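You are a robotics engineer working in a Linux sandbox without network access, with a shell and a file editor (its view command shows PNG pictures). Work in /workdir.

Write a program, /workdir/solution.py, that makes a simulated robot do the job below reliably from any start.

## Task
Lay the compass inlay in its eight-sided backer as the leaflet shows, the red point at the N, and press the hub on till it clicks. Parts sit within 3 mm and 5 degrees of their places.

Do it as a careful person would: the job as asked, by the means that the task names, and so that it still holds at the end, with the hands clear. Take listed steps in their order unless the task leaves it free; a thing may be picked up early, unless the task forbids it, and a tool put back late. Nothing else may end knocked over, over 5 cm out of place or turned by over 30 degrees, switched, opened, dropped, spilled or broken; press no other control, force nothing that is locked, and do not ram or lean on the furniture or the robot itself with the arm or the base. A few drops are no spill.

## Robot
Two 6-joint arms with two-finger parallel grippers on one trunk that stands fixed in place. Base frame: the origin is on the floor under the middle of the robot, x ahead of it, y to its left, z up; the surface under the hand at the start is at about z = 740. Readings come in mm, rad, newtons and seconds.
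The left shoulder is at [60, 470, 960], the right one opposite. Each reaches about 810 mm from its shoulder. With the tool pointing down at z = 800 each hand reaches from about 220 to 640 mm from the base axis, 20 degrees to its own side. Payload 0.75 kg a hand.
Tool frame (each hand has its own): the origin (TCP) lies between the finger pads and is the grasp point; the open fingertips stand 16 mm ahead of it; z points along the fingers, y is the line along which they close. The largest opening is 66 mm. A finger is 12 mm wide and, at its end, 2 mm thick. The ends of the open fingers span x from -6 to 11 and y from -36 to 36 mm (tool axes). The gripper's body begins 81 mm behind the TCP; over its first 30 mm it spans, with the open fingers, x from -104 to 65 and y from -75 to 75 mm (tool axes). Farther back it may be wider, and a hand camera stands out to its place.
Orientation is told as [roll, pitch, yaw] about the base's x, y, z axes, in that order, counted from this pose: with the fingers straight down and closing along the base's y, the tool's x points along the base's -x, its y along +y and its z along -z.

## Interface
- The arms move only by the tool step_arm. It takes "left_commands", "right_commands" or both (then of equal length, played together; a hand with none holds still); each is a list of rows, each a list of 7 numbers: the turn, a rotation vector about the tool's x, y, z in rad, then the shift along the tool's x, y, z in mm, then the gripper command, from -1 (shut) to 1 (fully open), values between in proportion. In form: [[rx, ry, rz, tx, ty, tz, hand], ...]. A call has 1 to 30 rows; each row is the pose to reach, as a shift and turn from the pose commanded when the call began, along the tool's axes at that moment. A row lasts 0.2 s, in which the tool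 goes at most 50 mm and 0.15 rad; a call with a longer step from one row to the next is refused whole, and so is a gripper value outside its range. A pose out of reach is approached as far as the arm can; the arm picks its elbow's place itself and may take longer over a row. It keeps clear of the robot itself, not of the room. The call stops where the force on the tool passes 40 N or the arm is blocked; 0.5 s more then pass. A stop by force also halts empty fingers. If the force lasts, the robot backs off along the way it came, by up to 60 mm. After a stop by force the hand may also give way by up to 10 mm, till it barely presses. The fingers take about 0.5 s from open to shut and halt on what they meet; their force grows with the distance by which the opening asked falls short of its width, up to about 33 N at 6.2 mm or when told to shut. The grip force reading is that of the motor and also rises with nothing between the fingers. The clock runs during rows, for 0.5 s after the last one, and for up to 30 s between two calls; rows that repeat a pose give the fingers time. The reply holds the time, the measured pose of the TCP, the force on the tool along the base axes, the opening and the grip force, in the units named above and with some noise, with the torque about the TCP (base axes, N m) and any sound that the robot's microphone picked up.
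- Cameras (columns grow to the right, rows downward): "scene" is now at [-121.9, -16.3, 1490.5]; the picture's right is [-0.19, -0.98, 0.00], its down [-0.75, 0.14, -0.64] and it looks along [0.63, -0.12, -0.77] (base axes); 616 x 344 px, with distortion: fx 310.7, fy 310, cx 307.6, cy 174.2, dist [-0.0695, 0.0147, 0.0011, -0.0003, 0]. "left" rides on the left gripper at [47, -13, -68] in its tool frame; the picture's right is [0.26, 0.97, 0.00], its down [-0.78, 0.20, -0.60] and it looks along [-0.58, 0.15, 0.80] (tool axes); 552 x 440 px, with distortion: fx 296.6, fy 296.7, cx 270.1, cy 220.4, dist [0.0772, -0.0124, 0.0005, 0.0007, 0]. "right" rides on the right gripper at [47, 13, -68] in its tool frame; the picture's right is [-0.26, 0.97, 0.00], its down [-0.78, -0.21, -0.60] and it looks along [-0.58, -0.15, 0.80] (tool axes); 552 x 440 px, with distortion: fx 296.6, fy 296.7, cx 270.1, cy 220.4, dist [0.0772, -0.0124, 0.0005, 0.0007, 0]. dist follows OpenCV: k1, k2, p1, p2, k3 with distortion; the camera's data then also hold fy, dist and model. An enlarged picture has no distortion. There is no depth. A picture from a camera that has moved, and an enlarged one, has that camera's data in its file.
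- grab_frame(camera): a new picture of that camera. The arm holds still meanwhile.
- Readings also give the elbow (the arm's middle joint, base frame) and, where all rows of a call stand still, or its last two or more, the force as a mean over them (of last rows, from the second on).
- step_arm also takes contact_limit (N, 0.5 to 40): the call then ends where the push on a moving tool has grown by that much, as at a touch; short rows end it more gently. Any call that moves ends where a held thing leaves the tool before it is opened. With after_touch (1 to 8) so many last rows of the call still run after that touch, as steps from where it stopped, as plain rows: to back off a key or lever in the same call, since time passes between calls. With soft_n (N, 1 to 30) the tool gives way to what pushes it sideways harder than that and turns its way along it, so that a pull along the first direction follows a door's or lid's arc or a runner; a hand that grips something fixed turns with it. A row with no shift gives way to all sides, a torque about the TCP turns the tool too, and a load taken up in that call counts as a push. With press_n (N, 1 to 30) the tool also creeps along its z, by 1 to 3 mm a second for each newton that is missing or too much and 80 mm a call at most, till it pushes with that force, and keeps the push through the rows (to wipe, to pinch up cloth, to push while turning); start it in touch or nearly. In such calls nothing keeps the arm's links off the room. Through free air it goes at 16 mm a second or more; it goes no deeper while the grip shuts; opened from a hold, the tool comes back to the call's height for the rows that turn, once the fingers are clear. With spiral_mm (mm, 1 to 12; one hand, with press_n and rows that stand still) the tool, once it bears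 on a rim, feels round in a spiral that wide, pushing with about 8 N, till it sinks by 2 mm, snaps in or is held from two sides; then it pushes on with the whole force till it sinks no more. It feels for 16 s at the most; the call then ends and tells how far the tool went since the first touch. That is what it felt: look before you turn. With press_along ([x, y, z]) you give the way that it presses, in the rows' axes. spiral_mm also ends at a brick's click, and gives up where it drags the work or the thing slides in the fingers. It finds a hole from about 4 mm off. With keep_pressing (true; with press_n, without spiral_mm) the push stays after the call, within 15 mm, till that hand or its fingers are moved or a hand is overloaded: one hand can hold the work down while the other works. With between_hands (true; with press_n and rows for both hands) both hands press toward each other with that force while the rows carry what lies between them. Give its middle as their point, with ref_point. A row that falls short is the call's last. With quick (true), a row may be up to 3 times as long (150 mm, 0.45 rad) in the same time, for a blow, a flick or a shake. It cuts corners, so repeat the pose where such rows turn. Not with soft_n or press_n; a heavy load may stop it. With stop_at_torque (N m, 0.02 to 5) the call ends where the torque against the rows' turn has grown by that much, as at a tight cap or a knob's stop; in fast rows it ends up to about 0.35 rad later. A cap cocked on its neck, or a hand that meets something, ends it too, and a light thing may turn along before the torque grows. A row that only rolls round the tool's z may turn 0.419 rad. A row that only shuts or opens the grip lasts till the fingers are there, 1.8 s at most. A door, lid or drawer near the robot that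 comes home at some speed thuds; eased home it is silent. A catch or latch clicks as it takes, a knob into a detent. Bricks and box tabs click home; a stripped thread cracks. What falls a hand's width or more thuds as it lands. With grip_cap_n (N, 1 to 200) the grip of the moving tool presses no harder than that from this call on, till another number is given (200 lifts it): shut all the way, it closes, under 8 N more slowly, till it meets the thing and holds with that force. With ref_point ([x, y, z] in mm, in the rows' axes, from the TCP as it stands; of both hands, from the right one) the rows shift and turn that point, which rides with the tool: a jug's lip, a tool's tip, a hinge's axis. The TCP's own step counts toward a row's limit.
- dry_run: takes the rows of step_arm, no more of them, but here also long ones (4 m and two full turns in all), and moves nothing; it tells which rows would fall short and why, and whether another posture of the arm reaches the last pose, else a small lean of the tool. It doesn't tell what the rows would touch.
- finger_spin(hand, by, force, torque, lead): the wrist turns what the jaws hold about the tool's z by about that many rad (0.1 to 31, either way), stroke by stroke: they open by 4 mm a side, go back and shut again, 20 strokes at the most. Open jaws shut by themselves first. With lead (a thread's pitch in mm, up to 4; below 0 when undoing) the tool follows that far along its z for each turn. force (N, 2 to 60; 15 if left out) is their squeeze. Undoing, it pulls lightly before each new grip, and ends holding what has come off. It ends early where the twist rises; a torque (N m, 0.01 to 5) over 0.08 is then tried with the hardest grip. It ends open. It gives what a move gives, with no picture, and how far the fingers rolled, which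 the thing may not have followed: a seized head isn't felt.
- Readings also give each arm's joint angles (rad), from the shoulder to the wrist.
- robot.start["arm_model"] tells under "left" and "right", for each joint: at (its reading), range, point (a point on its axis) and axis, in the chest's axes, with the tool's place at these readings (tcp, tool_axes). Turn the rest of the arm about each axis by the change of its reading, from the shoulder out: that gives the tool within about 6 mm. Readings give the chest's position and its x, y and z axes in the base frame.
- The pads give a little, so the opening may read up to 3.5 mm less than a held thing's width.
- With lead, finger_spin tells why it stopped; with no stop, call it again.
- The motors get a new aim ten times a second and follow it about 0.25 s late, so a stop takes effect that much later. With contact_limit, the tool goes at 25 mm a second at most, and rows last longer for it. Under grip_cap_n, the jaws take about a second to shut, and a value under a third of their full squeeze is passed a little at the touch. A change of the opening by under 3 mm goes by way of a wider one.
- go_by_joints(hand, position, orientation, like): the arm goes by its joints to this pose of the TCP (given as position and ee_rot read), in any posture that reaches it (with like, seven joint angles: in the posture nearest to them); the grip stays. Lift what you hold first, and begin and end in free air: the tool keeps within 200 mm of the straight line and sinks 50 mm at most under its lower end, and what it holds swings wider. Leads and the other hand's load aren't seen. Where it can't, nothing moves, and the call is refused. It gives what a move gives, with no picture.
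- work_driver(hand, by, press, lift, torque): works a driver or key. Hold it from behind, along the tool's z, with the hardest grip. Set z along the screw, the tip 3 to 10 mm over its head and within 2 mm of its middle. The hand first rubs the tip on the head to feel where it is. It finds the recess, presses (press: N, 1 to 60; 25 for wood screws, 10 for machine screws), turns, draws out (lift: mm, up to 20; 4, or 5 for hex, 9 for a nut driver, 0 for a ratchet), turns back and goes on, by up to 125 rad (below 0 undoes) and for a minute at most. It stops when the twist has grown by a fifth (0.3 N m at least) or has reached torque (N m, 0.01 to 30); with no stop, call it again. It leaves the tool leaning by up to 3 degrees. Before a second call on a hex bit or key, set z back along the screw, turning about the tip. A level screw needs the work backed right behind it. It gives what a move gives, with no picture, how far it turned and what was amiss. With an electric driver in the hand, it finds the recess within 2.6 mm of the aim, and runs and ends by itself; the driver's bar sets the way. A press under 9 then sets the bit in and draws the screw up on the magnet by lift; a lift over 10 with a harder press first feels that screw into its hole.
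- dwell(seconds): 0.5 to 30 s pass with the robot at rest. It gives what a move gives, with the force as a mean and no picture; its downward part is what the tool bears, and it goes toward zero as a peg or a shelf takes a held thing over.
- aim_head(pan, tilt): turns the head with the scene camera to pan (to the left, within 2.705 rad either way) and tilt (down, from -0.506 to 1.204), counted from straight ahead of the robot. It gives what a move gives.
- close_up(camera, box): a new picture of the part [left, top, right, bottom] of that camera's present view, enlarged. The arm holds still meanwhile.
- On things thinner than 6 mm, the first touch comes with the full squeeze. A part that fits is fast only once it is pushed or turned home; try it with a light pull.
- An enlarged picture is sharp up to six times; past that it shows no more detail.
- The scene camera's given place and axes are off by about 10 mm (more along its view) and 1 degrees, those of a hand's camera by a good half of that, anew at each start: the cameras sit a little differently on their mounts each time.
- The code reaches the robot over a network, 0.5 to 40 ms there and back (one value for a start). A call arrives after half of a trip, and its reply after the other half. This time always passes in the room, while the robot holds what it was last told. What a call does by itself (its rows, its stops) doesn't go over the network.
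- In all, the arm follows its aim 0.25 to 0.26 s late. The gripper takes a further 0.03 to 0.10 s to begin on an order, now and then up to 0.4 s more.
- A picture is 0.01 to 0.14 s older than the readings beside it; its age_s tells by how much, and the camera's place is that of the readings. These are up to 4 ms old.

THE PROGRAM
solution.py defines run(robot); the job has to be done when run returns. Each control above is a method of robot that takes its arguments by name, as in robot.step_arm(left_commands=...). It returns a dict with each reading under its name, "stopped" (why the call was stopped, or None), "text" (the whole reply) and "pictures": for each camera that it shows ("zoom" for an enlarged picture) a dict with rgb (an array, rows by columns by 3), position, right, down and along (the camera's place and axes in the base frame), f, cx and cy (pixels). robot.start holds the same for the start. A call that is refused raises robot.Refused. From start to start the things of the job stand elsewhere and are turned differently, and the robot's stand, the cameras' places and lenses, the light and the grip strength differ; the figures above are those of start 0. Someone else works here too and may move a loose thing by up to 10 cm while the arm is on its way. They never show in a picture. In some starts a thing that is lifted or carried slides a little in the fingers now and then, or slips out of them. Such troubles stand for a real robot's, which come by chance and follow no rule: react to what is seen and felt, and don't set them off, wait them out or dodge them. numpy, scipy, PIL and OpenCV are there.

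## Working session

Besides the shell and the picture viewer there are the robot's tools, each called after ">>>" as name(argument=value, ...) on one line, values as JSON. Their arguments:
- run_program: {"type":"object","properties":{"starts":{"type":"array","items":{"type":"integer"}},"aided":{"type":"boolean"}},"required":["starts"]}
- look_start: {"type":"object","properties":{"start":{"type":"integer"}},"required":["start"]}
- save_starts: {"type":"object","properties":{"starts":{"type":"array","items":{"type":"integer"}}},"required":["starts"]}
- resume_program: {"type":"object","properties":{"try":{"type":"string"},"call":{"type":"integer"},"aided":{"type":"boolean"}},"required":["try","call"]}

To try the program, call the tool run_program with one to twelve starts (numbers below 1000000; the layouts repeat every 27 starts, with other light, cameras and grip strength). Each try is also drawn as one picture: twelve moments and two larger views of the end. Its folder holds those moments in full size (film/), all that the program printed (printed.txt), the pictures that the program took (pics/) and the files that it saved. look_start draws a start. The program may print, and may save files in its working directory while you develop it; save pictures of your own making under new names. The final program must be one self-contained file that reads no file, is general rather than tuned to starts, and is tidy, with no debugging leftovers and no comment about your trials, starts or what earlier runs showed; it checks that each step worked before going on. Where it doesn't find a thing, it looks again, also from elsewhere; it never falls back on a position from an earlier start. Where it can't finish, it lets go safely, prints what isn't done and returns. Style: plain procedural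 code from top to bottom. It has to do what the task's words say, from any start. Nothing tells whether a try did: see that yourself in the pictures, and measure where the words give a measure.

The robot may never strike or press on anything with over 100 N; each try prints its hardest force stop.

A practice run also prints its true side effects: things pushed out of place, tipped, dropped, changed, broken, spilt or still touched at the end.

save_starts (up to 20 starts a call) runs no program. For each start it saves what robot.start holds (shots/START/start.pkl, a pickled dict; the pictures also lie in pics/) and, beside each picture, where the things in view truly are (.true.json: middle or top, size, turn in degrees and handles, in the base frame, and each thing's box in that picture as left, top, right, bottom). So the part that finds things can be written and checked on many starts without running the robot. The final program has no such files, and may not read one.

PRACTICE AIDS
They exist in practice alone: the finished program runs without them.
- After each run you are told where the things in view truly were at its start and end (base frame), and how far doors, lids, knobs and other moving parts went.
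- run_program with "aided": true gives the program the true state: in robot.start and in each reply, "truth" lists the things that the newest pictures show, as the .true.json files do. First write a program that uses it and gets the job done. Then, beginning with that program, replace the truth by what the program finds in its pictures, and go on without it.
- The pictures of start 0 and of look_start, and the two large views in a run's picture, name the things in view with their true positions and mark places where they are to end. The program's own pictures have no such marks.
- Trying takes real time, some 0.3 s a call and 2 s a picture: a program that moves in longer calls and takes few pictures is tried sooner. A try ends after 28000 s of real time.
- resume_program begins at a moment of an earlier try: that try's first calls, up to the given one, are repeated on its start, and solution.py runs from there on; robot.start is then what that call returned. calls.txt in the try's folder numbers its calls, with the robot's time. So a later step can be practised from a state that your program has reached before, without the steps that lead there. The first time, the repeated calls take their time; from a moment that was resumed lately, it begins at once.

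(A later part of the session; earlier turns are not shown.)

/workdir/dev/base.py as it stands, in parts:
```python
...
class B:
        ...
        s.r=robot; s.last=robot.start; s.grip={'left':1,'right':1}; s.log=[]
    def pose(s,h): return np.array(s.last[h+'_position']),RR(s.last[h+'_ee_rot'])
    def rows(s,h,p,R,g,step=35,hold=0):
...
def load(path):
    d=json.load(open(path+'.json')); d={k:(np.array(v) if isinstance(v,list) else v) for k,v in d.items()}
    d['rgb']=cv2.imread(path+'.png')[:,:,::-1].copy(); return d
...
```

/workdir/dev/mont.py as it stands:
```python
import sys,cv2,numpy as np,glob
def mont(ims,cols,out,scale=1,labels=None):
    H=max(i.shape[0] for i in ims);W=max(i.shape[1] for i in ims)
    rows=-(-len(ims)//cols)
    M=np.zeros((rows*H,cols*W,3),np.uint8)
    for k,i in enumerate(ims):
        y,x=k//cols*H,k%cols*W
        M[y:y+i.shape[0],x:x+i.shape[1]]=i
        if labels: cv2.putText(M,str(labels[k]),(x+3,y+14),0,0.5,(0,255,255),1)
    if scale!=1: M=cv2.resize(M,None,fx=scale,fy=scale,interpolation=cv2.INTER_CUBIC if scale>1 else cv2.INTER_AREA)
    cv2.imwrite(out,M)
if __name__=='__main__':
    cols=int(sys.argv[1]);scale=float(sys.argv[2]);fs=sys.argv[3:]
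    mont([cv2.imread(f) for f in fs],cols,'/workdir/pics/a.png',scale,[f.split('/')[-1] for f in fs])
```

View /workdir/pics/a.png

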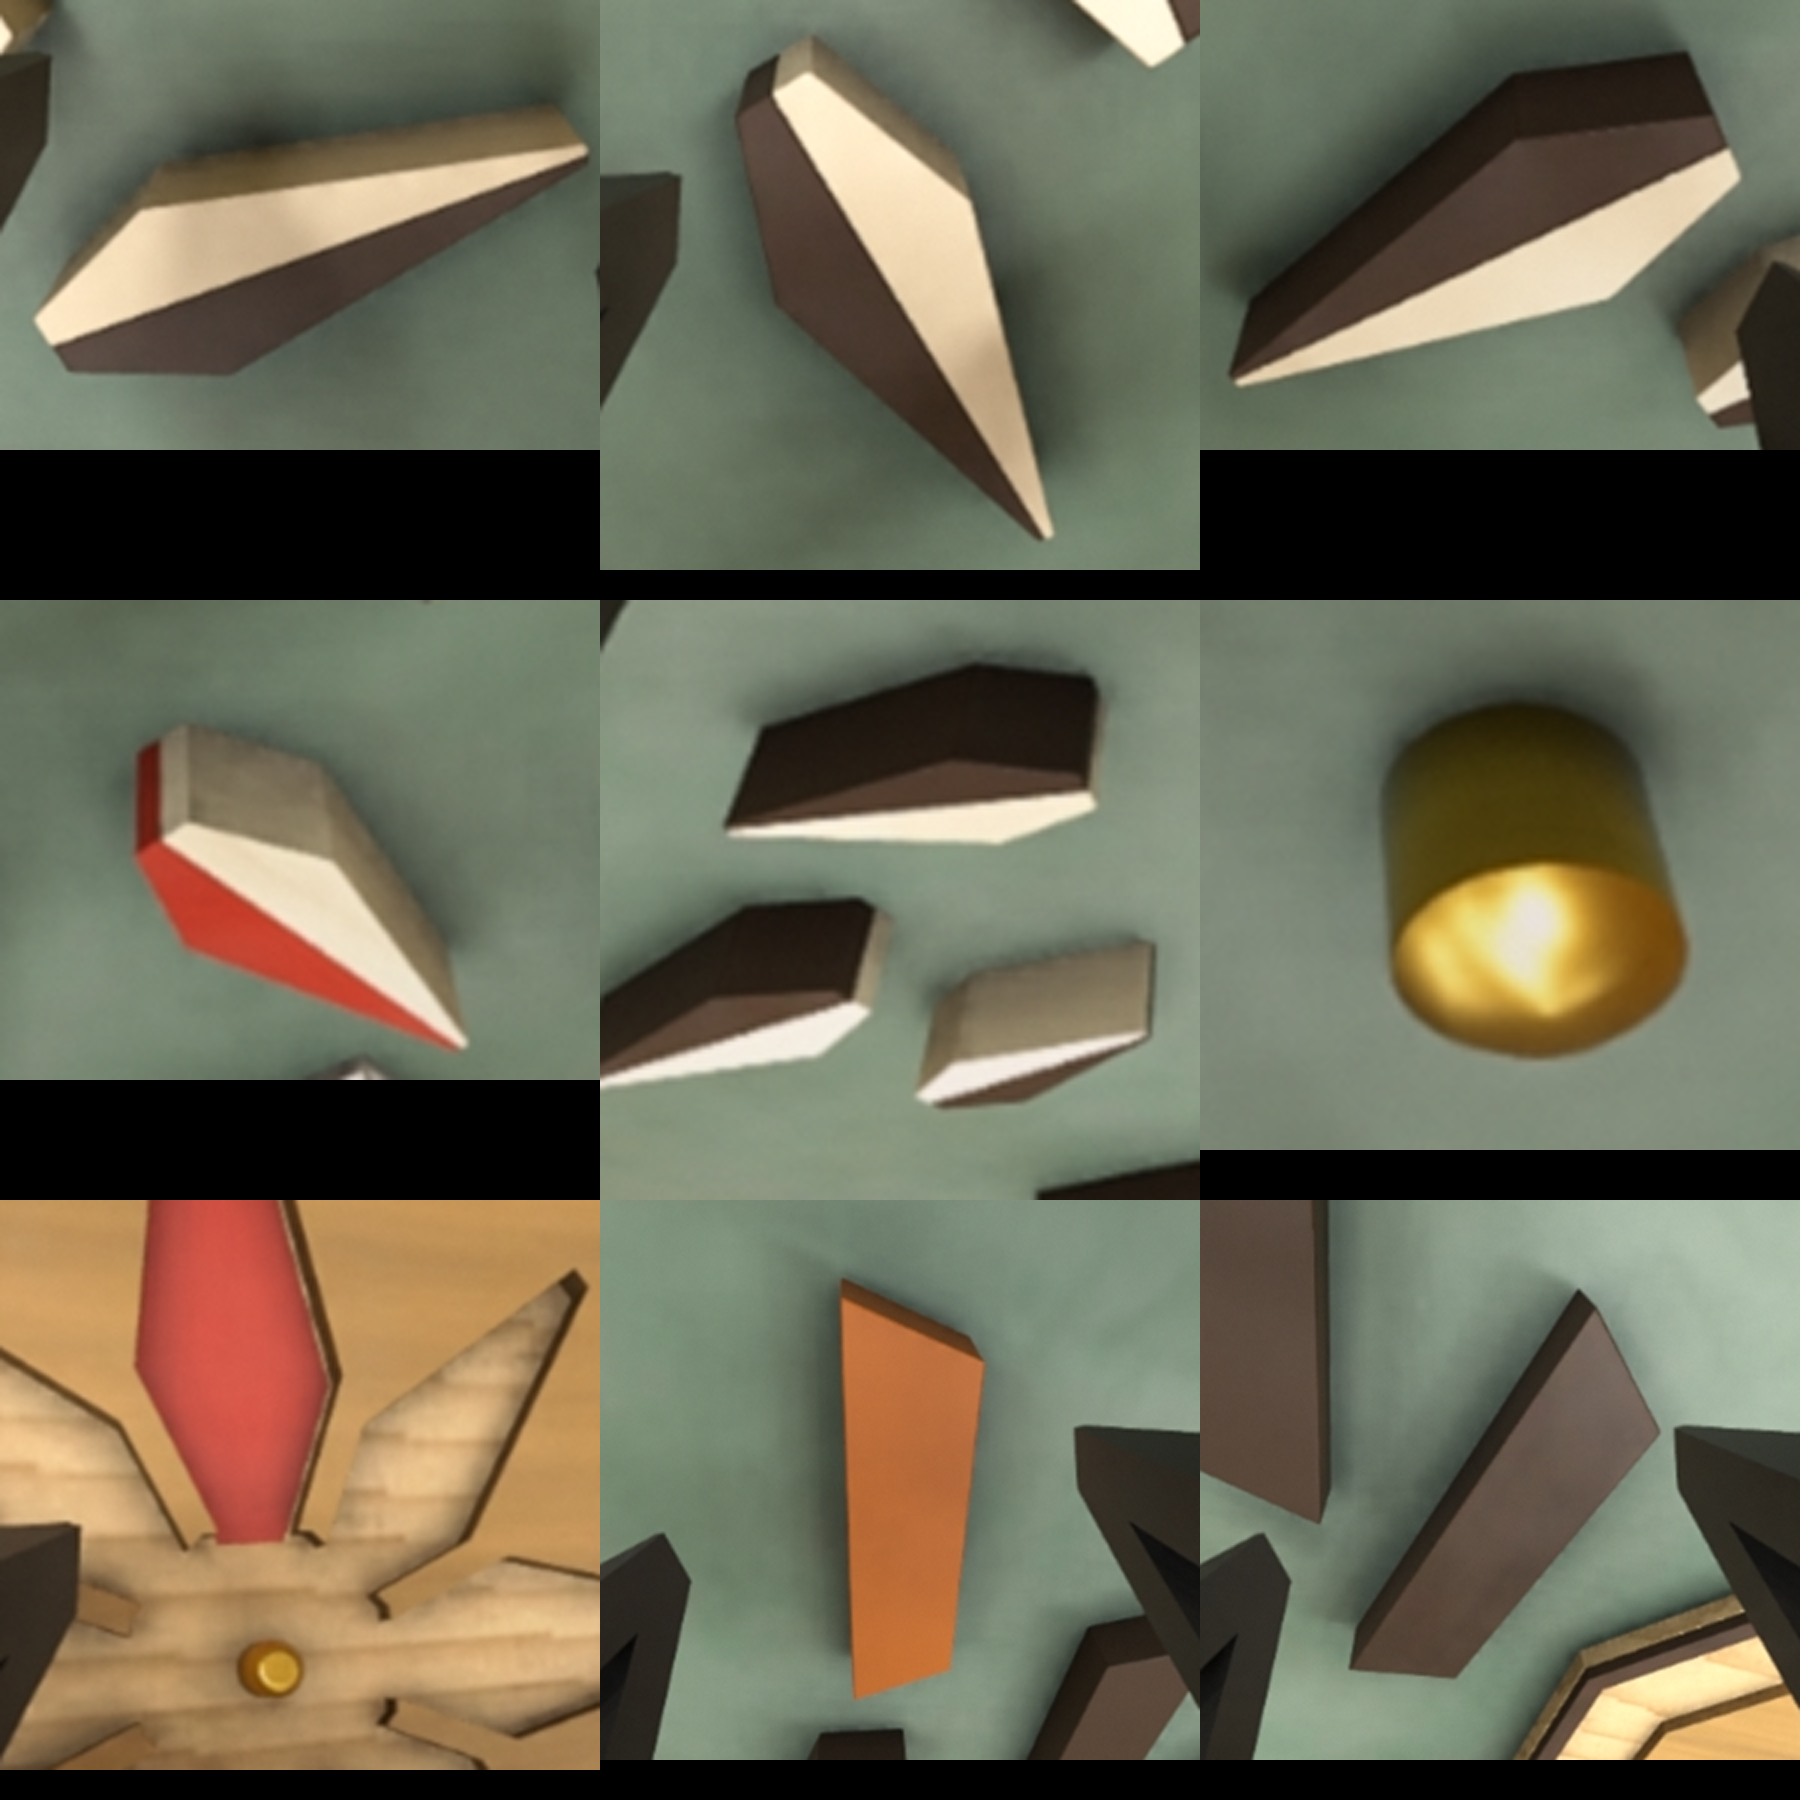

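```bash
cd /workdir; cat > dev/vis0.py <<'EOF'
"""calibration-time vision: parametrised geometry"""
import numpy as np, cv2
from scipy.spatial.transform import Rotation as Rot
from scipy.ndimage import map_coordinates
def rv(v): return Rot.from_rotvec(v).as_matrix()
def lg(R): return Rot.from_matrix(R).as_rotvec()
def T(R=np.eye(3),p=(0,0,0)):
    M=np.eye(4);M[:3,:3]=R;M[:3,3]=p;return M
def ex(d): return T(rv(d[:3]),d[3:])
def ln(M): return np.r_[lg(M[:3,:3]),M[:3,3]]
def flat(x,y,z,a): return T(rv([0,0,a]),(x,y,z))
inv=np.linalg.inv
def ap(M,P): return np.asarray(P)@M[:3,:3].T+M[:3,3]
COL=dict(table=(115,135,115),floor=(220,180,125),plate=(190,145,80),wall=(75,50,20),rim=(80,62,55),rimwall=(35,24,18),base=(110,85,50),redfloor=(195,70,60),
 white=(238,218,185),whitewall=(140,125,98),dark=(80,58,50),darkwall=(35,24,18),red=(200,62,42),redwall=(105,28,18),orange=(185,100,45),orangewall=(100,50,20),brass=(205,150,45),brasswall=(80,65,20),pin=(130,85,15),finger=(28,28,24))
def view(p):
    im=p['rgb'];K=np.array([[p['f'],0,p['cx']],[0,p.get('fy',p['f']),p['cy']],[0,0,1.]])
    if 'dist' in p and np.any(p['dist']):
        m=cv2.initUndistortRectifyMap(K,np.array(p['dist'],float),None,K,im.shape[1::-1],cv2.CV_32FC1)
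        im=cv2.remap(im,*m,cv2.INTER_CUBIC,borderMode=cv2.BORDER_REPLICATE)
    R=np.stack([p['right'],p['down'],p['along']],1);u,_,vt=np.linalg.svd(R)
    return dict(rgb=im,img=cv2.GaussianBlur(im.astype(np.float32),(0,0),0.6),K=K,cam=T(u@vt,p['position']))
def pj(K,P):
    z=np.maximum(P[...,2:],1e-3)
    return P[...,:2]/z*[K[0,0],K[1,1]]+K[:2,2]
def lift(xy,z): 
    xy=np.asarray(xy,float);return np.c_[xy,np.broadcast_to(z,len(xy))]
def walls(xy,z0,z1,col):
    a,b=lift(xy,z0),lift(xy,z1);n=len(xy)
    return [([np.array([a[i],a[(i+1)%n],b[(i+1)%n],b[i]])],col) for i in range(n)]
def ngon(ap_,n=8):
    a=(np.arange(n)+.5)*2*np.pi/n;return np.c_[np.cos(a),np.sin(a)]*ap_/np.cos(np.pi/n)
def rot2(xy,a): return np.asarray(xy,float)@rv([0,0,a])[:2,:2].T
def backer(g):
    star=[]
    for k in range(8):
        s='lp' if k%2==0 else 'sp'
        half=[(g[s+'r0'],g[s+'w0']),(g[s+'r1'],g[s+'w1']),(g[s+'r2'],g[s+'w2'])]
        star+=list(rot2([(r,-w) for r,w in half]+half[::-1],k*np.pi/4))
    star=np.array(star);hf,hp,hr=g['hf'],g['hp'],g['hr']
    F=walls(ngon(g['ab']),0,hf,'base')+[([lift(ngon(g['ab']),hf)],'floor'),([lift(star[:6],hf)],'redfloor')]
    F+=walls(star[::-1],hf,hp,'wall')+walls(ngon(g['ap']),hf,hp,'wall')+walls(ngon(g['ari'])[::-1],hf,hr,'rimwall')+walls(ngon(g['aro']),hf,hr,'rimwall')
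    F+=[([lift(ngon(g['ap']),hp),lift(star[::-1],hp)],'plate'),([lift(ngon(g['aro']),hr),lift(ngon(g['ari'])[::-1],hr)],'rim')]
    F+=walls(ngon(g['pr'],16),hf,g['ph'],'pin')+[([lift(ngon(g['pr'],16),g['ph'])],'pin')]
    return F
def point(g,s,other='dark'):
    L=g[s+'L']/2
    F=[];tops=[]
    for sg,col in ((1,'white'),(-1,other)):
        xy=np.array([(-L,0),(L,0),(L,g[s+'wt']),(g[s+'xs'],g[s+'ws']),(-L,g[s+'wh'])])*[1,sg]
        if sg<0: xy=xy[::-1]
        z=g['H']-g[s+'k']*abs(xy[:,1])
        W=walls(xy,0,z,col+'wall')
        F+=[w for w in W if abs(w[0][0][:,1]).max()>1e-6];tops.append(([lift(xy,z)],col))
    return F+tops
def border(g,col):
    w=g['bW']/2;xy=[(-g['bL']/2,-w),(g['bL']/2,-w),(g['bl']/2,w),(-g['bl']/2,w)]
    return walls(xy,0,g['bH'],col+'wall')+[([lift(xy,g['bH'])],col)]
def hub(g):
    xy=ngon(g['hubr'],24);b=lift(xy,g['hubh'])
    return walls(xy,0,g['hubh'],'brasswall')+[([np.array([b[i],b[(i+1)%24],[0,0,g['hubt']]])],'brass') for i in range(24)]
G0=dict(lpr0=22.5,lpw0=7,lpr1=47.5,lpw1=17,lpr2=115.5,lpw2=2,spr0=22.5,spw0=6,spr1=42.5,spw1=13.7,spr2=91,spw2=2,hf=10,hp=15,hr=16,ab=159,ap=119,ari=152,aro=160,pr=5,ph=20,
 lL=92,lwt=1.2,lxs=-20,lws=16.5,lwh=6,lk=.25,sL=68,swt=1.2,sxs=-13,sws=13,swh=5,sk=.25,H=22,bW=32,bL=123,bl=96.5,bH=22,hubr=20,hubh=28,hubt=32)
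def model(name,g):
    return dict(backer=lambda:backer(g),north=lambda:point(g,'l','red'),long=lambda:point(g,'l'),short=lambda:point(g,'s'),brown=lambda:border(g,'dark'),orange=lambda:border(g,'orange'),hub=lambda:hub(g))[name]()
def normal(P):
    n=np.cross(P,np.roll(P,-1,0)).sum(0);return n/(np.linalg.norm(n)+1e-12)
def render(v,objs):
    """objs: list of (faces, T_cam_obj); returns label picture, colour table, per object first label"""
    lab=np.zeros(v['rgb'].shape[:2],np.int32);cols=['table'];first={}
    order=sorted(range(len(objs)),key=lambda i:-1e9 if len(objs[i][0])>60 else -np.linalg.norm(objs[i][1][:3,3]))
    for i in order:
        F,M=objs[i];first[i]=len(cols);eye=inv(M)[:3,3]
        for loops,col in F:
            if normal(loops[0])@(eye-loops[0][0])>0:
                Q=[ap(M,l) for l in loops]
                if min(q[:,2].min() for q in Q)>3:
                    cv2.fillPoly(lab,[np.round(np.clip(pj(v['K'],q),-1e5,1e5)*16).astype(np.int32) for q in Q],len(cols),shift=4)
            cols.append(col)
    return lab,cols,first
def edges(F):
    A=[];B=[];I=[]
    for i,(loops,col) in enumerate(F):
        for l in loops: A+=list(l);B+=list(np.roll(l,-1,0));I+=[i]*len(l)
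    return np.array(A),np.array(B),np.array(I)
def samples(v,F,M,lab,cols,first,mask=None,gap=4):
    A,B,I=edges(F);a,b=pj(v['K'],ap(M,A)),pj(v['K'],ap(M,B))
    L=np.linalg.norm(b-a,axis=1);n=np.where((L<3000)&(ap(M,A)[:,2]>3)&(ap(M,B)[:,2]>3),np.floor(L/gap),0).astype(int)
    e=np.repeat(np.arange(len(A)),n);t=(np.arange(n.sum())-np.repeat(np.cumsum(n)-n,n)+.5)/n[e]
    u=pj(v['K'],ap(M,A[e]+t[:,None]*(B-A)[e]));d=(b-a)[e]/L[e,None];nn=np.c_[-d[:,1],d[:,0]]
    H,W=lab.shape;ok=(u[:,0]>6)&(u[:,0]<W-7)&(u[:,1]>6)&(u[:,1]<H-7)
    e,t,u,nn=e[ok],t[ok],u[ok],nn[ok]
    def at(im,s): q=np.round(u+s*nn).astype(int);return im[q[:,1],q[:,0]]
    C=np.array([COL[c] for c in cols],float)
    li,lo=at(lab,-1.6),at(lab,1.6)
    ok=(li==first+I[e])&(lo!=li)&np.all(C[at(lab,-3)]==C[li],1)&np.all(C[at(lab,3)]==C[lo],1)
    dc=C[lo]-C[li];ok&=np.linalg.norm(dc,axis=1)>25
    if mask is not None: ok&=~at(mask,0)
    return e[ok],t[ok],u[ok],nn[ok],dc[ok]
def measure(v,u,nn,dc,R):
    s=np.arange(-R-1,R+1.01,.5);q=(u[:,None]+s[None,:,None]*nn[:,None]).astype(np.float32)
    pr=cv2.remap(v['img'],q[...,0],q[...,1],cv2.INTER_CUBIC,borderMode=cv2.BORDER_REPLICATE)
    g=np.einsum('nsc,nc->ns',pr[:,2:]-pr[:,:-2],dc/np.linalg.norm(dc,axis=1)[:,None]);s=s[1:-1]
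    k=np.argmax(g[:,1:-1]*np.exp(-.5*(s[1:-1]/R)**2),1)+1;i=np.arange(len(u))
    for _ in range(2): k=np.clip(k+(g[i,k+1]>g[i,k])-1*(g[i,k-1]>g[i,k]),1,len(s)-2)
    a,b,c=g[i,k-1],g[i,k],g[i,k+1]
    off=s[k]+.25*(a-c)/np.minimum(a-2*b+c,-1e-6)
    return off,(b>=a)&(b>=c)&(b>np.maximum(4,.08*np.linalg.norm(dc,axis=1))),b
def darkmask(v):
    m=(v['img'].max(2)<62).astype(np.uint8);m=cv2.morphologyEx(m,cv2.MORPH_OPEN,np.ones((9,9),np.uint8))
    n,l,st,_=cv2.connectedComponentsWithStats(m);keep=[i for i in range(1,n) if st[i,4]>6000]
    return cv2.dilate(np.isin(l,keep).astype(np.uint8),np.ones((21,21),np.uint8))>0
def fit(v,F,M,mask=None,radii=(12,8,5,3,2),sig=(.05,.05,.1,10,10,10),others=()):
    M0=M.copy();A,B,I=edges(F)
    for R in radii:
        lab,cols,first=render(v,[(F,M)]+list(others));e,t,u,nn,dc=samples(v,F,M,lab,cols,first[0],mask)
        if len(e)<6: return M,0,0
        off,ok,_=measure(v,u,nn,dc,R);P=(A[e]+t[:,None]*(B-A)[e]);q=u+off[:,None]*nn
        for it in range(6):
            f=lambda M:((pj(v['K'],ap(M,P))-q)*nn).sum(1)
            r=f(M);J=np.stack([(f(M@ex(d*1e-4))-r)/1e-4 for d in np.eye(6)],1)
            w=ok/(1+(r/(R*(.5 if it<2 else .2)))**2)**2
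            Wp=4/np.array(sig)**2
            M=M@ex(np.linalg.solve(J.T@(w[:,None]*J)+np.diag(Wp),-J.T@(w*r)-Wp*ln(inv(M0)@M)))
    return M,np.mean(ok&(abs(r)<1)),len(r)
def coarse(v,F,M,mask=None,R=60,angs=(-.06,-.03,0,.03,.06)):
    best=(-1,M);sm=cv2.GaussianBlur(v['img'],(0,0),1.5);gx=cv2.Sobel(sm,-1,1,0)/8;gy=cv2.Sobel(sm,-1,0,1)/8
    for a in angs:
        Ma=M@ex([0,0,a,0,0,0]);lab,cols,first=render(v,[(F,Ma)]);e,t,u,nn,dc=samples(v,F,Ma,lab,cols,first[0],None,6)
        s=np.arange(-R,R+1,2.);sh=np.stack(np.meshgrid(s,s),-1).reshape(-1,2);q=(u[:,None]+sh[None]).astype(np.float32)
        d=dc/np.linalg.norm(dc,axis=1)[:,None]
        g=np.einsum('nsc,nc->ns',cv2.remap(gx,q[...,0],q[...,1],0),d*nn[:,:1])+np.einsum('nsc,nc->ns',cv2.remap(gy,q[...,0],q[...,1],0),d*nn[:,1:])
        sc=np.clip(g/(.1*np.linalg.norm(dc,axis=1))[:,None],-.5,1).mean(0);k=sc.argmax()
        if sc[k]>best[0]: best=(sc[k],ex([-sh[k,1]/v['K'][0,0]*.9,sh[k,0]/v['K'][0,0]*.9,0,0,0,0])@Ma)
    return best[1]
def draw(v,objs,mask=None,s=2):
    im=cv2.resize(v['rgb'][:,:,::-1],None,fx=s,fy=s,interpolation=cv2.INTER_CUBIC);lab,cols,first=render(v,objs)
    for i,(F,M) in enumerate(objs):
        e,t,u,nn,dc=samples(v,F,M,lab,cols,first[i],mask)
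        if len(e)==0: continue
        off,ok,_=measure(v,u,nn,dc,2)
        for x,o in zip((u+.5)*s-.5,ok&(abs(off)<1)): cv2.circle(im,tuple(np.round(x).astype(int)),1,(0,255,0) if o else (255,0,255),-1)
    return im
EOF
cat > dev/cal1.py <<'EOF'
import sys; sys.path.insert(0,'/workdir/dev')
from vis0 import *
from mont import mont
import pickle
log=pickle.load(open('runs/006_start0/log.pkl','rb'))
import json
tr=json.load(open('shots/0/pics/000_scene.true.json'))['things']
objs=[('backer',flat(573,12,740,0.012))]
for t in tr:
    n=t['name'].split()[0];a=np.radians(t['yaw'])+(np.pi/2 if 'point' in t['name'] else 0)
    objs.append((n,flat(*t['centre'][:2],740,a)))
objs.append(('hub',flat(350,170,740,0)))
ims=[]
for L in log[1:6]:
    v=view(L['pic']);ims.append(draw(v,[(model(n,G0),inv(v['cam'])@M) for n,M in objs],s=1.5))
mont(ims,2,'pics/a.png')
EOF
python3 dev/cal1.py
```

```text
(no output)
```

View /workdir/pics/a.png

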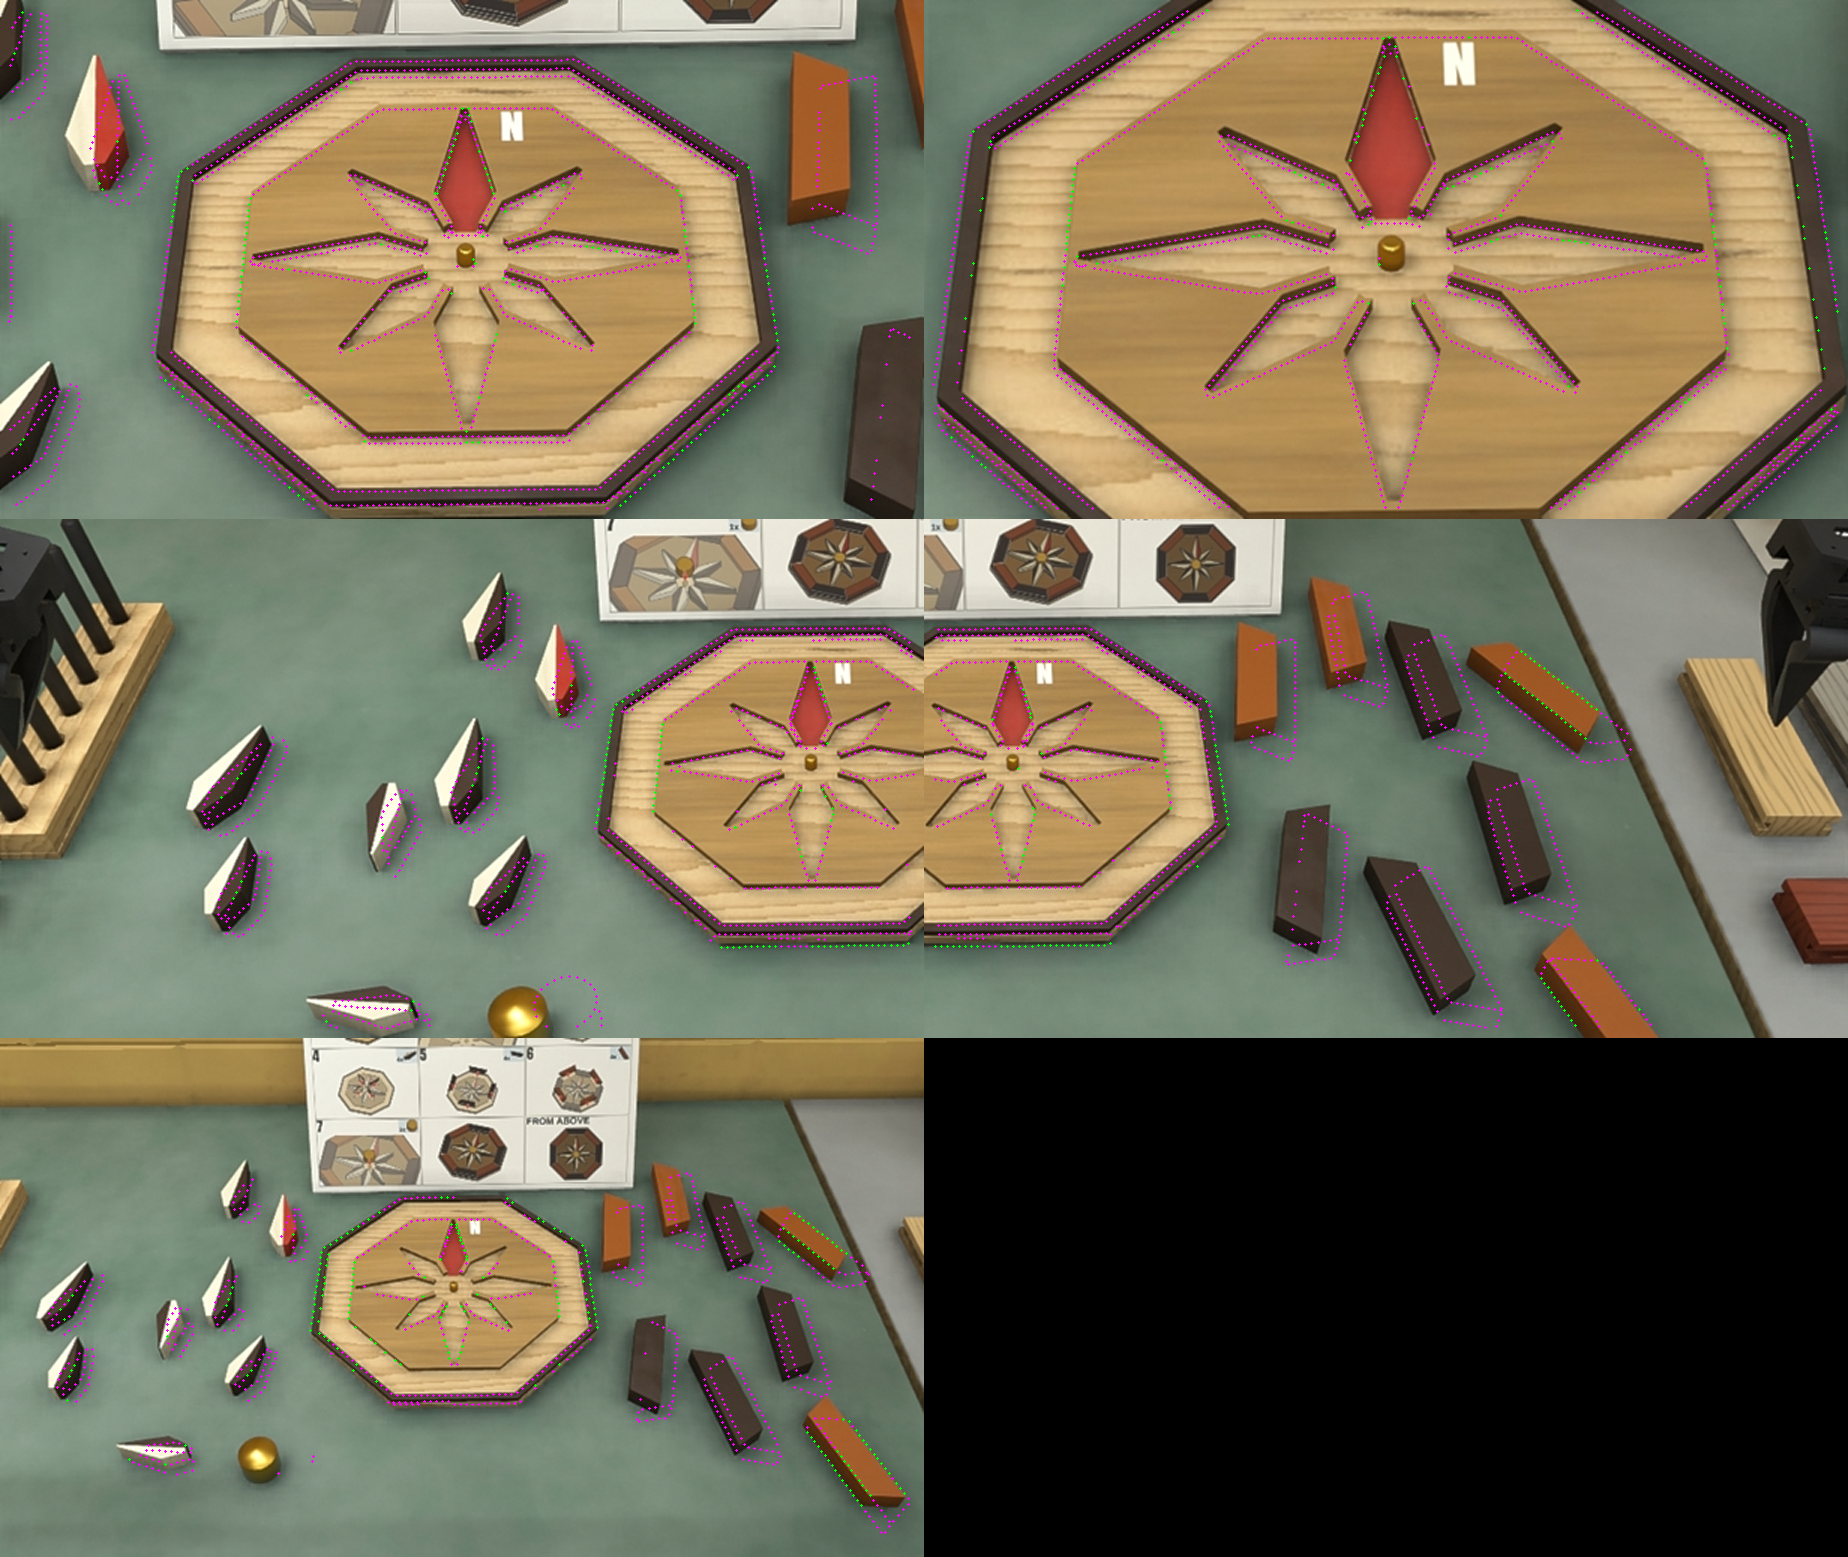

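```bash
cd /workdir; sed -i "s/xy=\[(-g\['bL'\]\/2,-w),(g\['bL'\]\/2,-w),(g\['bl'\]\/2,w),(-g\['bl'\]\/2,w)\]/xy=[(-g['bl']\/2,-w),(g['bl']\/2,-w),(g['bL']\/2,w),(-g['bL']\/2,w)]/" dev/vis0.py
cat > dev/cal2.py <<'EOF'
import sys; sys.path.insert(0,'/workdir/dev')
from vis0 import *
from mont import mont
import pickle,json
np.set_printoptions(suppress=True,precision=2,linewidth=200)
log=pickle.load(open('runs/006_start0/log.pkl','rb'))
tr=json.load(open('shots/0/pics/000_scene.true.json'))['things']
names=['backer'];X=[[582,24,0.02]]
for t in tr:
    names.append(t['name'].split()[0]);X.append([*t['centre'][:2],np.radians(t['yaw'])+(np.pi/2 if 'point' in t['name'] else 0)])
names.append('hub');X.append([360,215,0]);X=np.array(X,float);X0=X.copy()
V=[view(L['pic']) for L in log[1:]];NS=5
masks=[None]*NS+[darkmask(v) for v in V[NS:]]
g=dict(G0)
def W(i,X): return flat(X[i,0],X[i,1],740,X[i,2])
def scenef(g,X,idx):
    F=[]
    for i in idx: F+=[([ap(W(i,X),l) for l in loops],c) for loops,c in model(names[i],g)]
    return F
# scene camera from the pieces
v=V[4];O=T(p=(560,0,740));F=[([ap(inv(O),l) for l in loops],c) for loops,c in scenef(g,X,range(1,17))]
M=coarse(v,F,inv(v['cam'])@O,R=30,angs=(-.02,-.01,0,.01,.02));M,q,n=fit(v,F,M,radii=(6,4,3,2),sig=(.02,.02,.02,10,10,10));print(q,n)
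cams=[O@inv(M)]*NS;print('scene err',ln(inv(v['cam'])@cams[0]))
for i in (0,17):
    F=model(names[i],g);M=coarse(v,F,inv(cams[0])@W(i,X),R=20);Wd=cams[0]@M
    d=Wd[:3,3]-cams[0][:3,3];p=cams[0][:3,3]+d*(740-cams[0][2,3])/d[2];X[i]=[*p[:2],np.arctan2(Wd[1,0],Wd[0,0])]
    M,q,n=fit(v,F,inv(cams[0])@W(i,X),radii=(4,3,2),sig=(1e-5,1e-5,.05,10,10,.01));Wd=cams[0]@M;X[i]=[*Wd[:2,3],np.arctan2(Wd[1,0],Wd[0,0])];print(names[i],X[i],q,n)
for v,m in zip(V[NS:],masks[NS:]):
    c=v['cam'][:3,3]+v['cam'][:3,2]*(750-v['cam'][2,3])/v['cam'][2,2];O=T(p=c)
    F=[([ap(inv(O),l) for l in loops],cc) for loops,cc in scenef(g,X,range(18))]
    M=coarse(v,F,inv(v['cam'])@O,R=50);M,q,n=fit(v,F,M,m,radii=(16,12,8,6,4,3,2));cams.append(O@inv(M));e=ln(inv(v['cam'])@cams[-1])
    print(round(q,2),n,np.degrees(e[:3]),e[3:])
pickle.dump((names,X,X0,cams),open('dev/cal2.pkl','wb'))
mont([draw(v,[(model(n,g),inv(c)@W(i,X)) for i,n in enumerate(names)],m,s=1) for v,c,m in list(zip(V,cams,masks))[NS:]],4,'pics/a.png',.9)
EOF
time python3 dev/cal2.py
```

```text
0.9614457831325302 830
scene err [-0.01  0.01  0.01  2.24  2.68 -3.59]
backer [564.49   0.07  -0.  ] 0.7553191489361702 376Traceback (most recent call last):
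  File "/workdir/dev/cal2.py", line 25, in <module>
    F=model(names[i],g);M=coarse(v,F,inv(cams[0])@W(i,X),R=20);Wd=cams[0]@M
                          ~~~~~~^^^^^^^^^^^^^^^^^^^^^^^^^^^^^^
  File "/workdir/dev/vis0.py", line 132, in coarse
    g=np.einsum('nsc,nc->ns',cv2.remap(gx,q[...,0],q[...,1],0),d*nn[:,:1])+np.einsum('nsc,nc->ns',cv2.remap(gy,q[...,0],q[...,1],0),d*nn[:,1:])
                             ~~~~~~~~~^^^^^^^^^^^^^^^^^^^^^^^^
cv2.error: OpenCV(4.12.0) /io/opencv/modules/imgproc/src/imgwarp.cpp:1703: error: (-215:Assertion failed) !_map1.empty() in function 'remap'


real	0m1.069s
user	0m1.162s
sys	0m0.184s
```

View /workdir/pics/a.png

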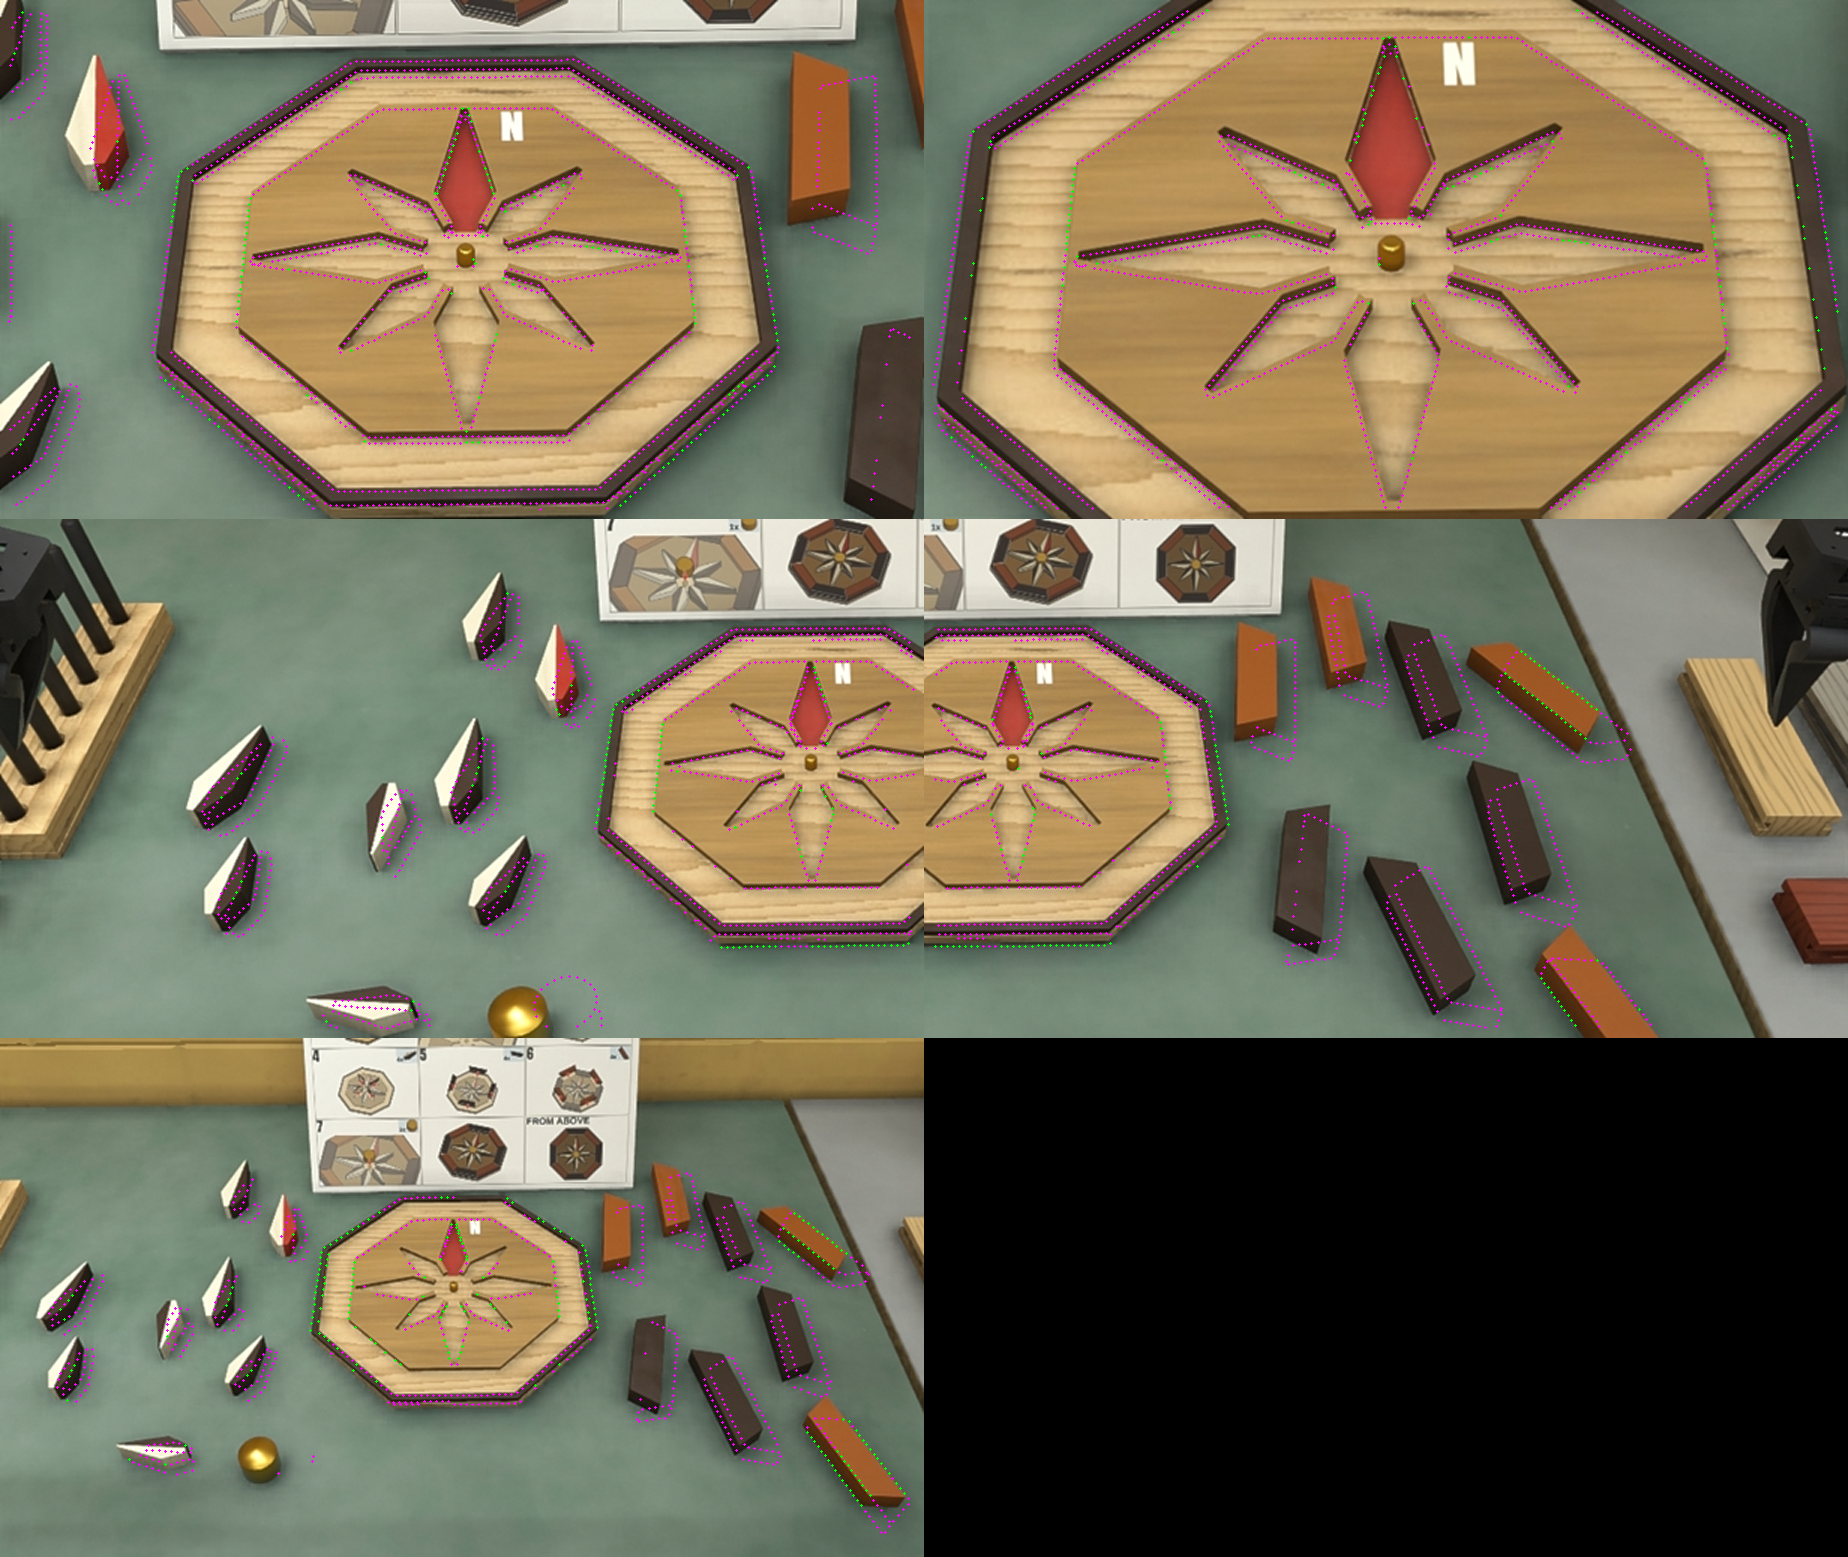

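```bash
cd /workdir; python3 - <<'EOF'
s=open('dev/vis0.py').read()
s=s.replace("np.floor(L/gap),0).astype(int)","np.floor(L/gap+np.arange(len(L))*.618%1),0).astype(int)")
open('dev/vis0.py','w').write(s)
EOF
sed -i 's/X.append(\[360,215,0\])/X.append([345,190,0])/' dev/cal2.py; time python3 dev/cal2.py
```

```text
0.9577006507592191 922
scene err [-0.01  0.01  0.01  1.4   2.17 -3.64]
backer [564.49   0.03   0.  ] 0.7408312958435208 409
hub [337.65 192.48   0.06] 0.6470588235294118 34
0.22 1411 [1.48 2.5  2.4 ] [-0.95  2.32 -0.55]
0.59 960 [-0.16  3.02  6.94] [-8.61  7.1  -5.8 ]
0.61 404 [-6.55 -1.85  2.85] [-2.38 -6.49 -9.28]
0.5 520 [0.95 1.3  6.46] [-4.18  0.37  2.36]
0.29 1269 [-2.48 -3.61  5.68] [ 8.46  2.94 -3.46]
0.65 413 [-5.22 -3.94  4.48] [-0.46 -4.72 -7.26]
0.21 299 [-0.75  1.21  0.89] [ 3.78 -2.24 -3.9 ]
0.7 1506 [-2.38  0.76  7.4 ] [-4.28  3.63 -1.4 ]
0.47 576 [-6.35 -5.05  3.73] [ 3.19 -9.32 -0.46]
0.69 1264 [-2.47  3.01  5.8 ] [-6.06  3.12 -2.22]
0.8 1520 [-2.23  1.16  6.7 ] [-7.86  1.18 -2.5 ]
0.81 1911 [3.36 0.02 6.02] [-0.15 12.23  0.53]
0.77 1328 [ 3.41 -5.06  3.12] [14.42  9.72 -1.11]
0.69 1391 [ 2.19 -5.07  3.82] [16.39 10.25  1.47]
0.79 429 [-0.88 -5.35  3.6 ] [13.13  2.61 -4.39]
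0.71 862 [-1.94 -1.99  5.97] [ 6.32 -1.03 -2.15]
0.75 287 [ 1.52 -2.37  6.04] [ 5.33  1.6  -2.74]
0.63 1164 [-3.27 -3.88  3.68] [ 9.23 -3.84 -0.24]
0.66 1477 [-1.41 -1.25  6.  ] [ 5.6  -1.3  -3.09]
0.7 868 [ 3.08 -1.65  5.02] [ 1.22  4.46 -2.33]
real	0m16.547s
user	0m16.215s
sys	0m2.200s
```

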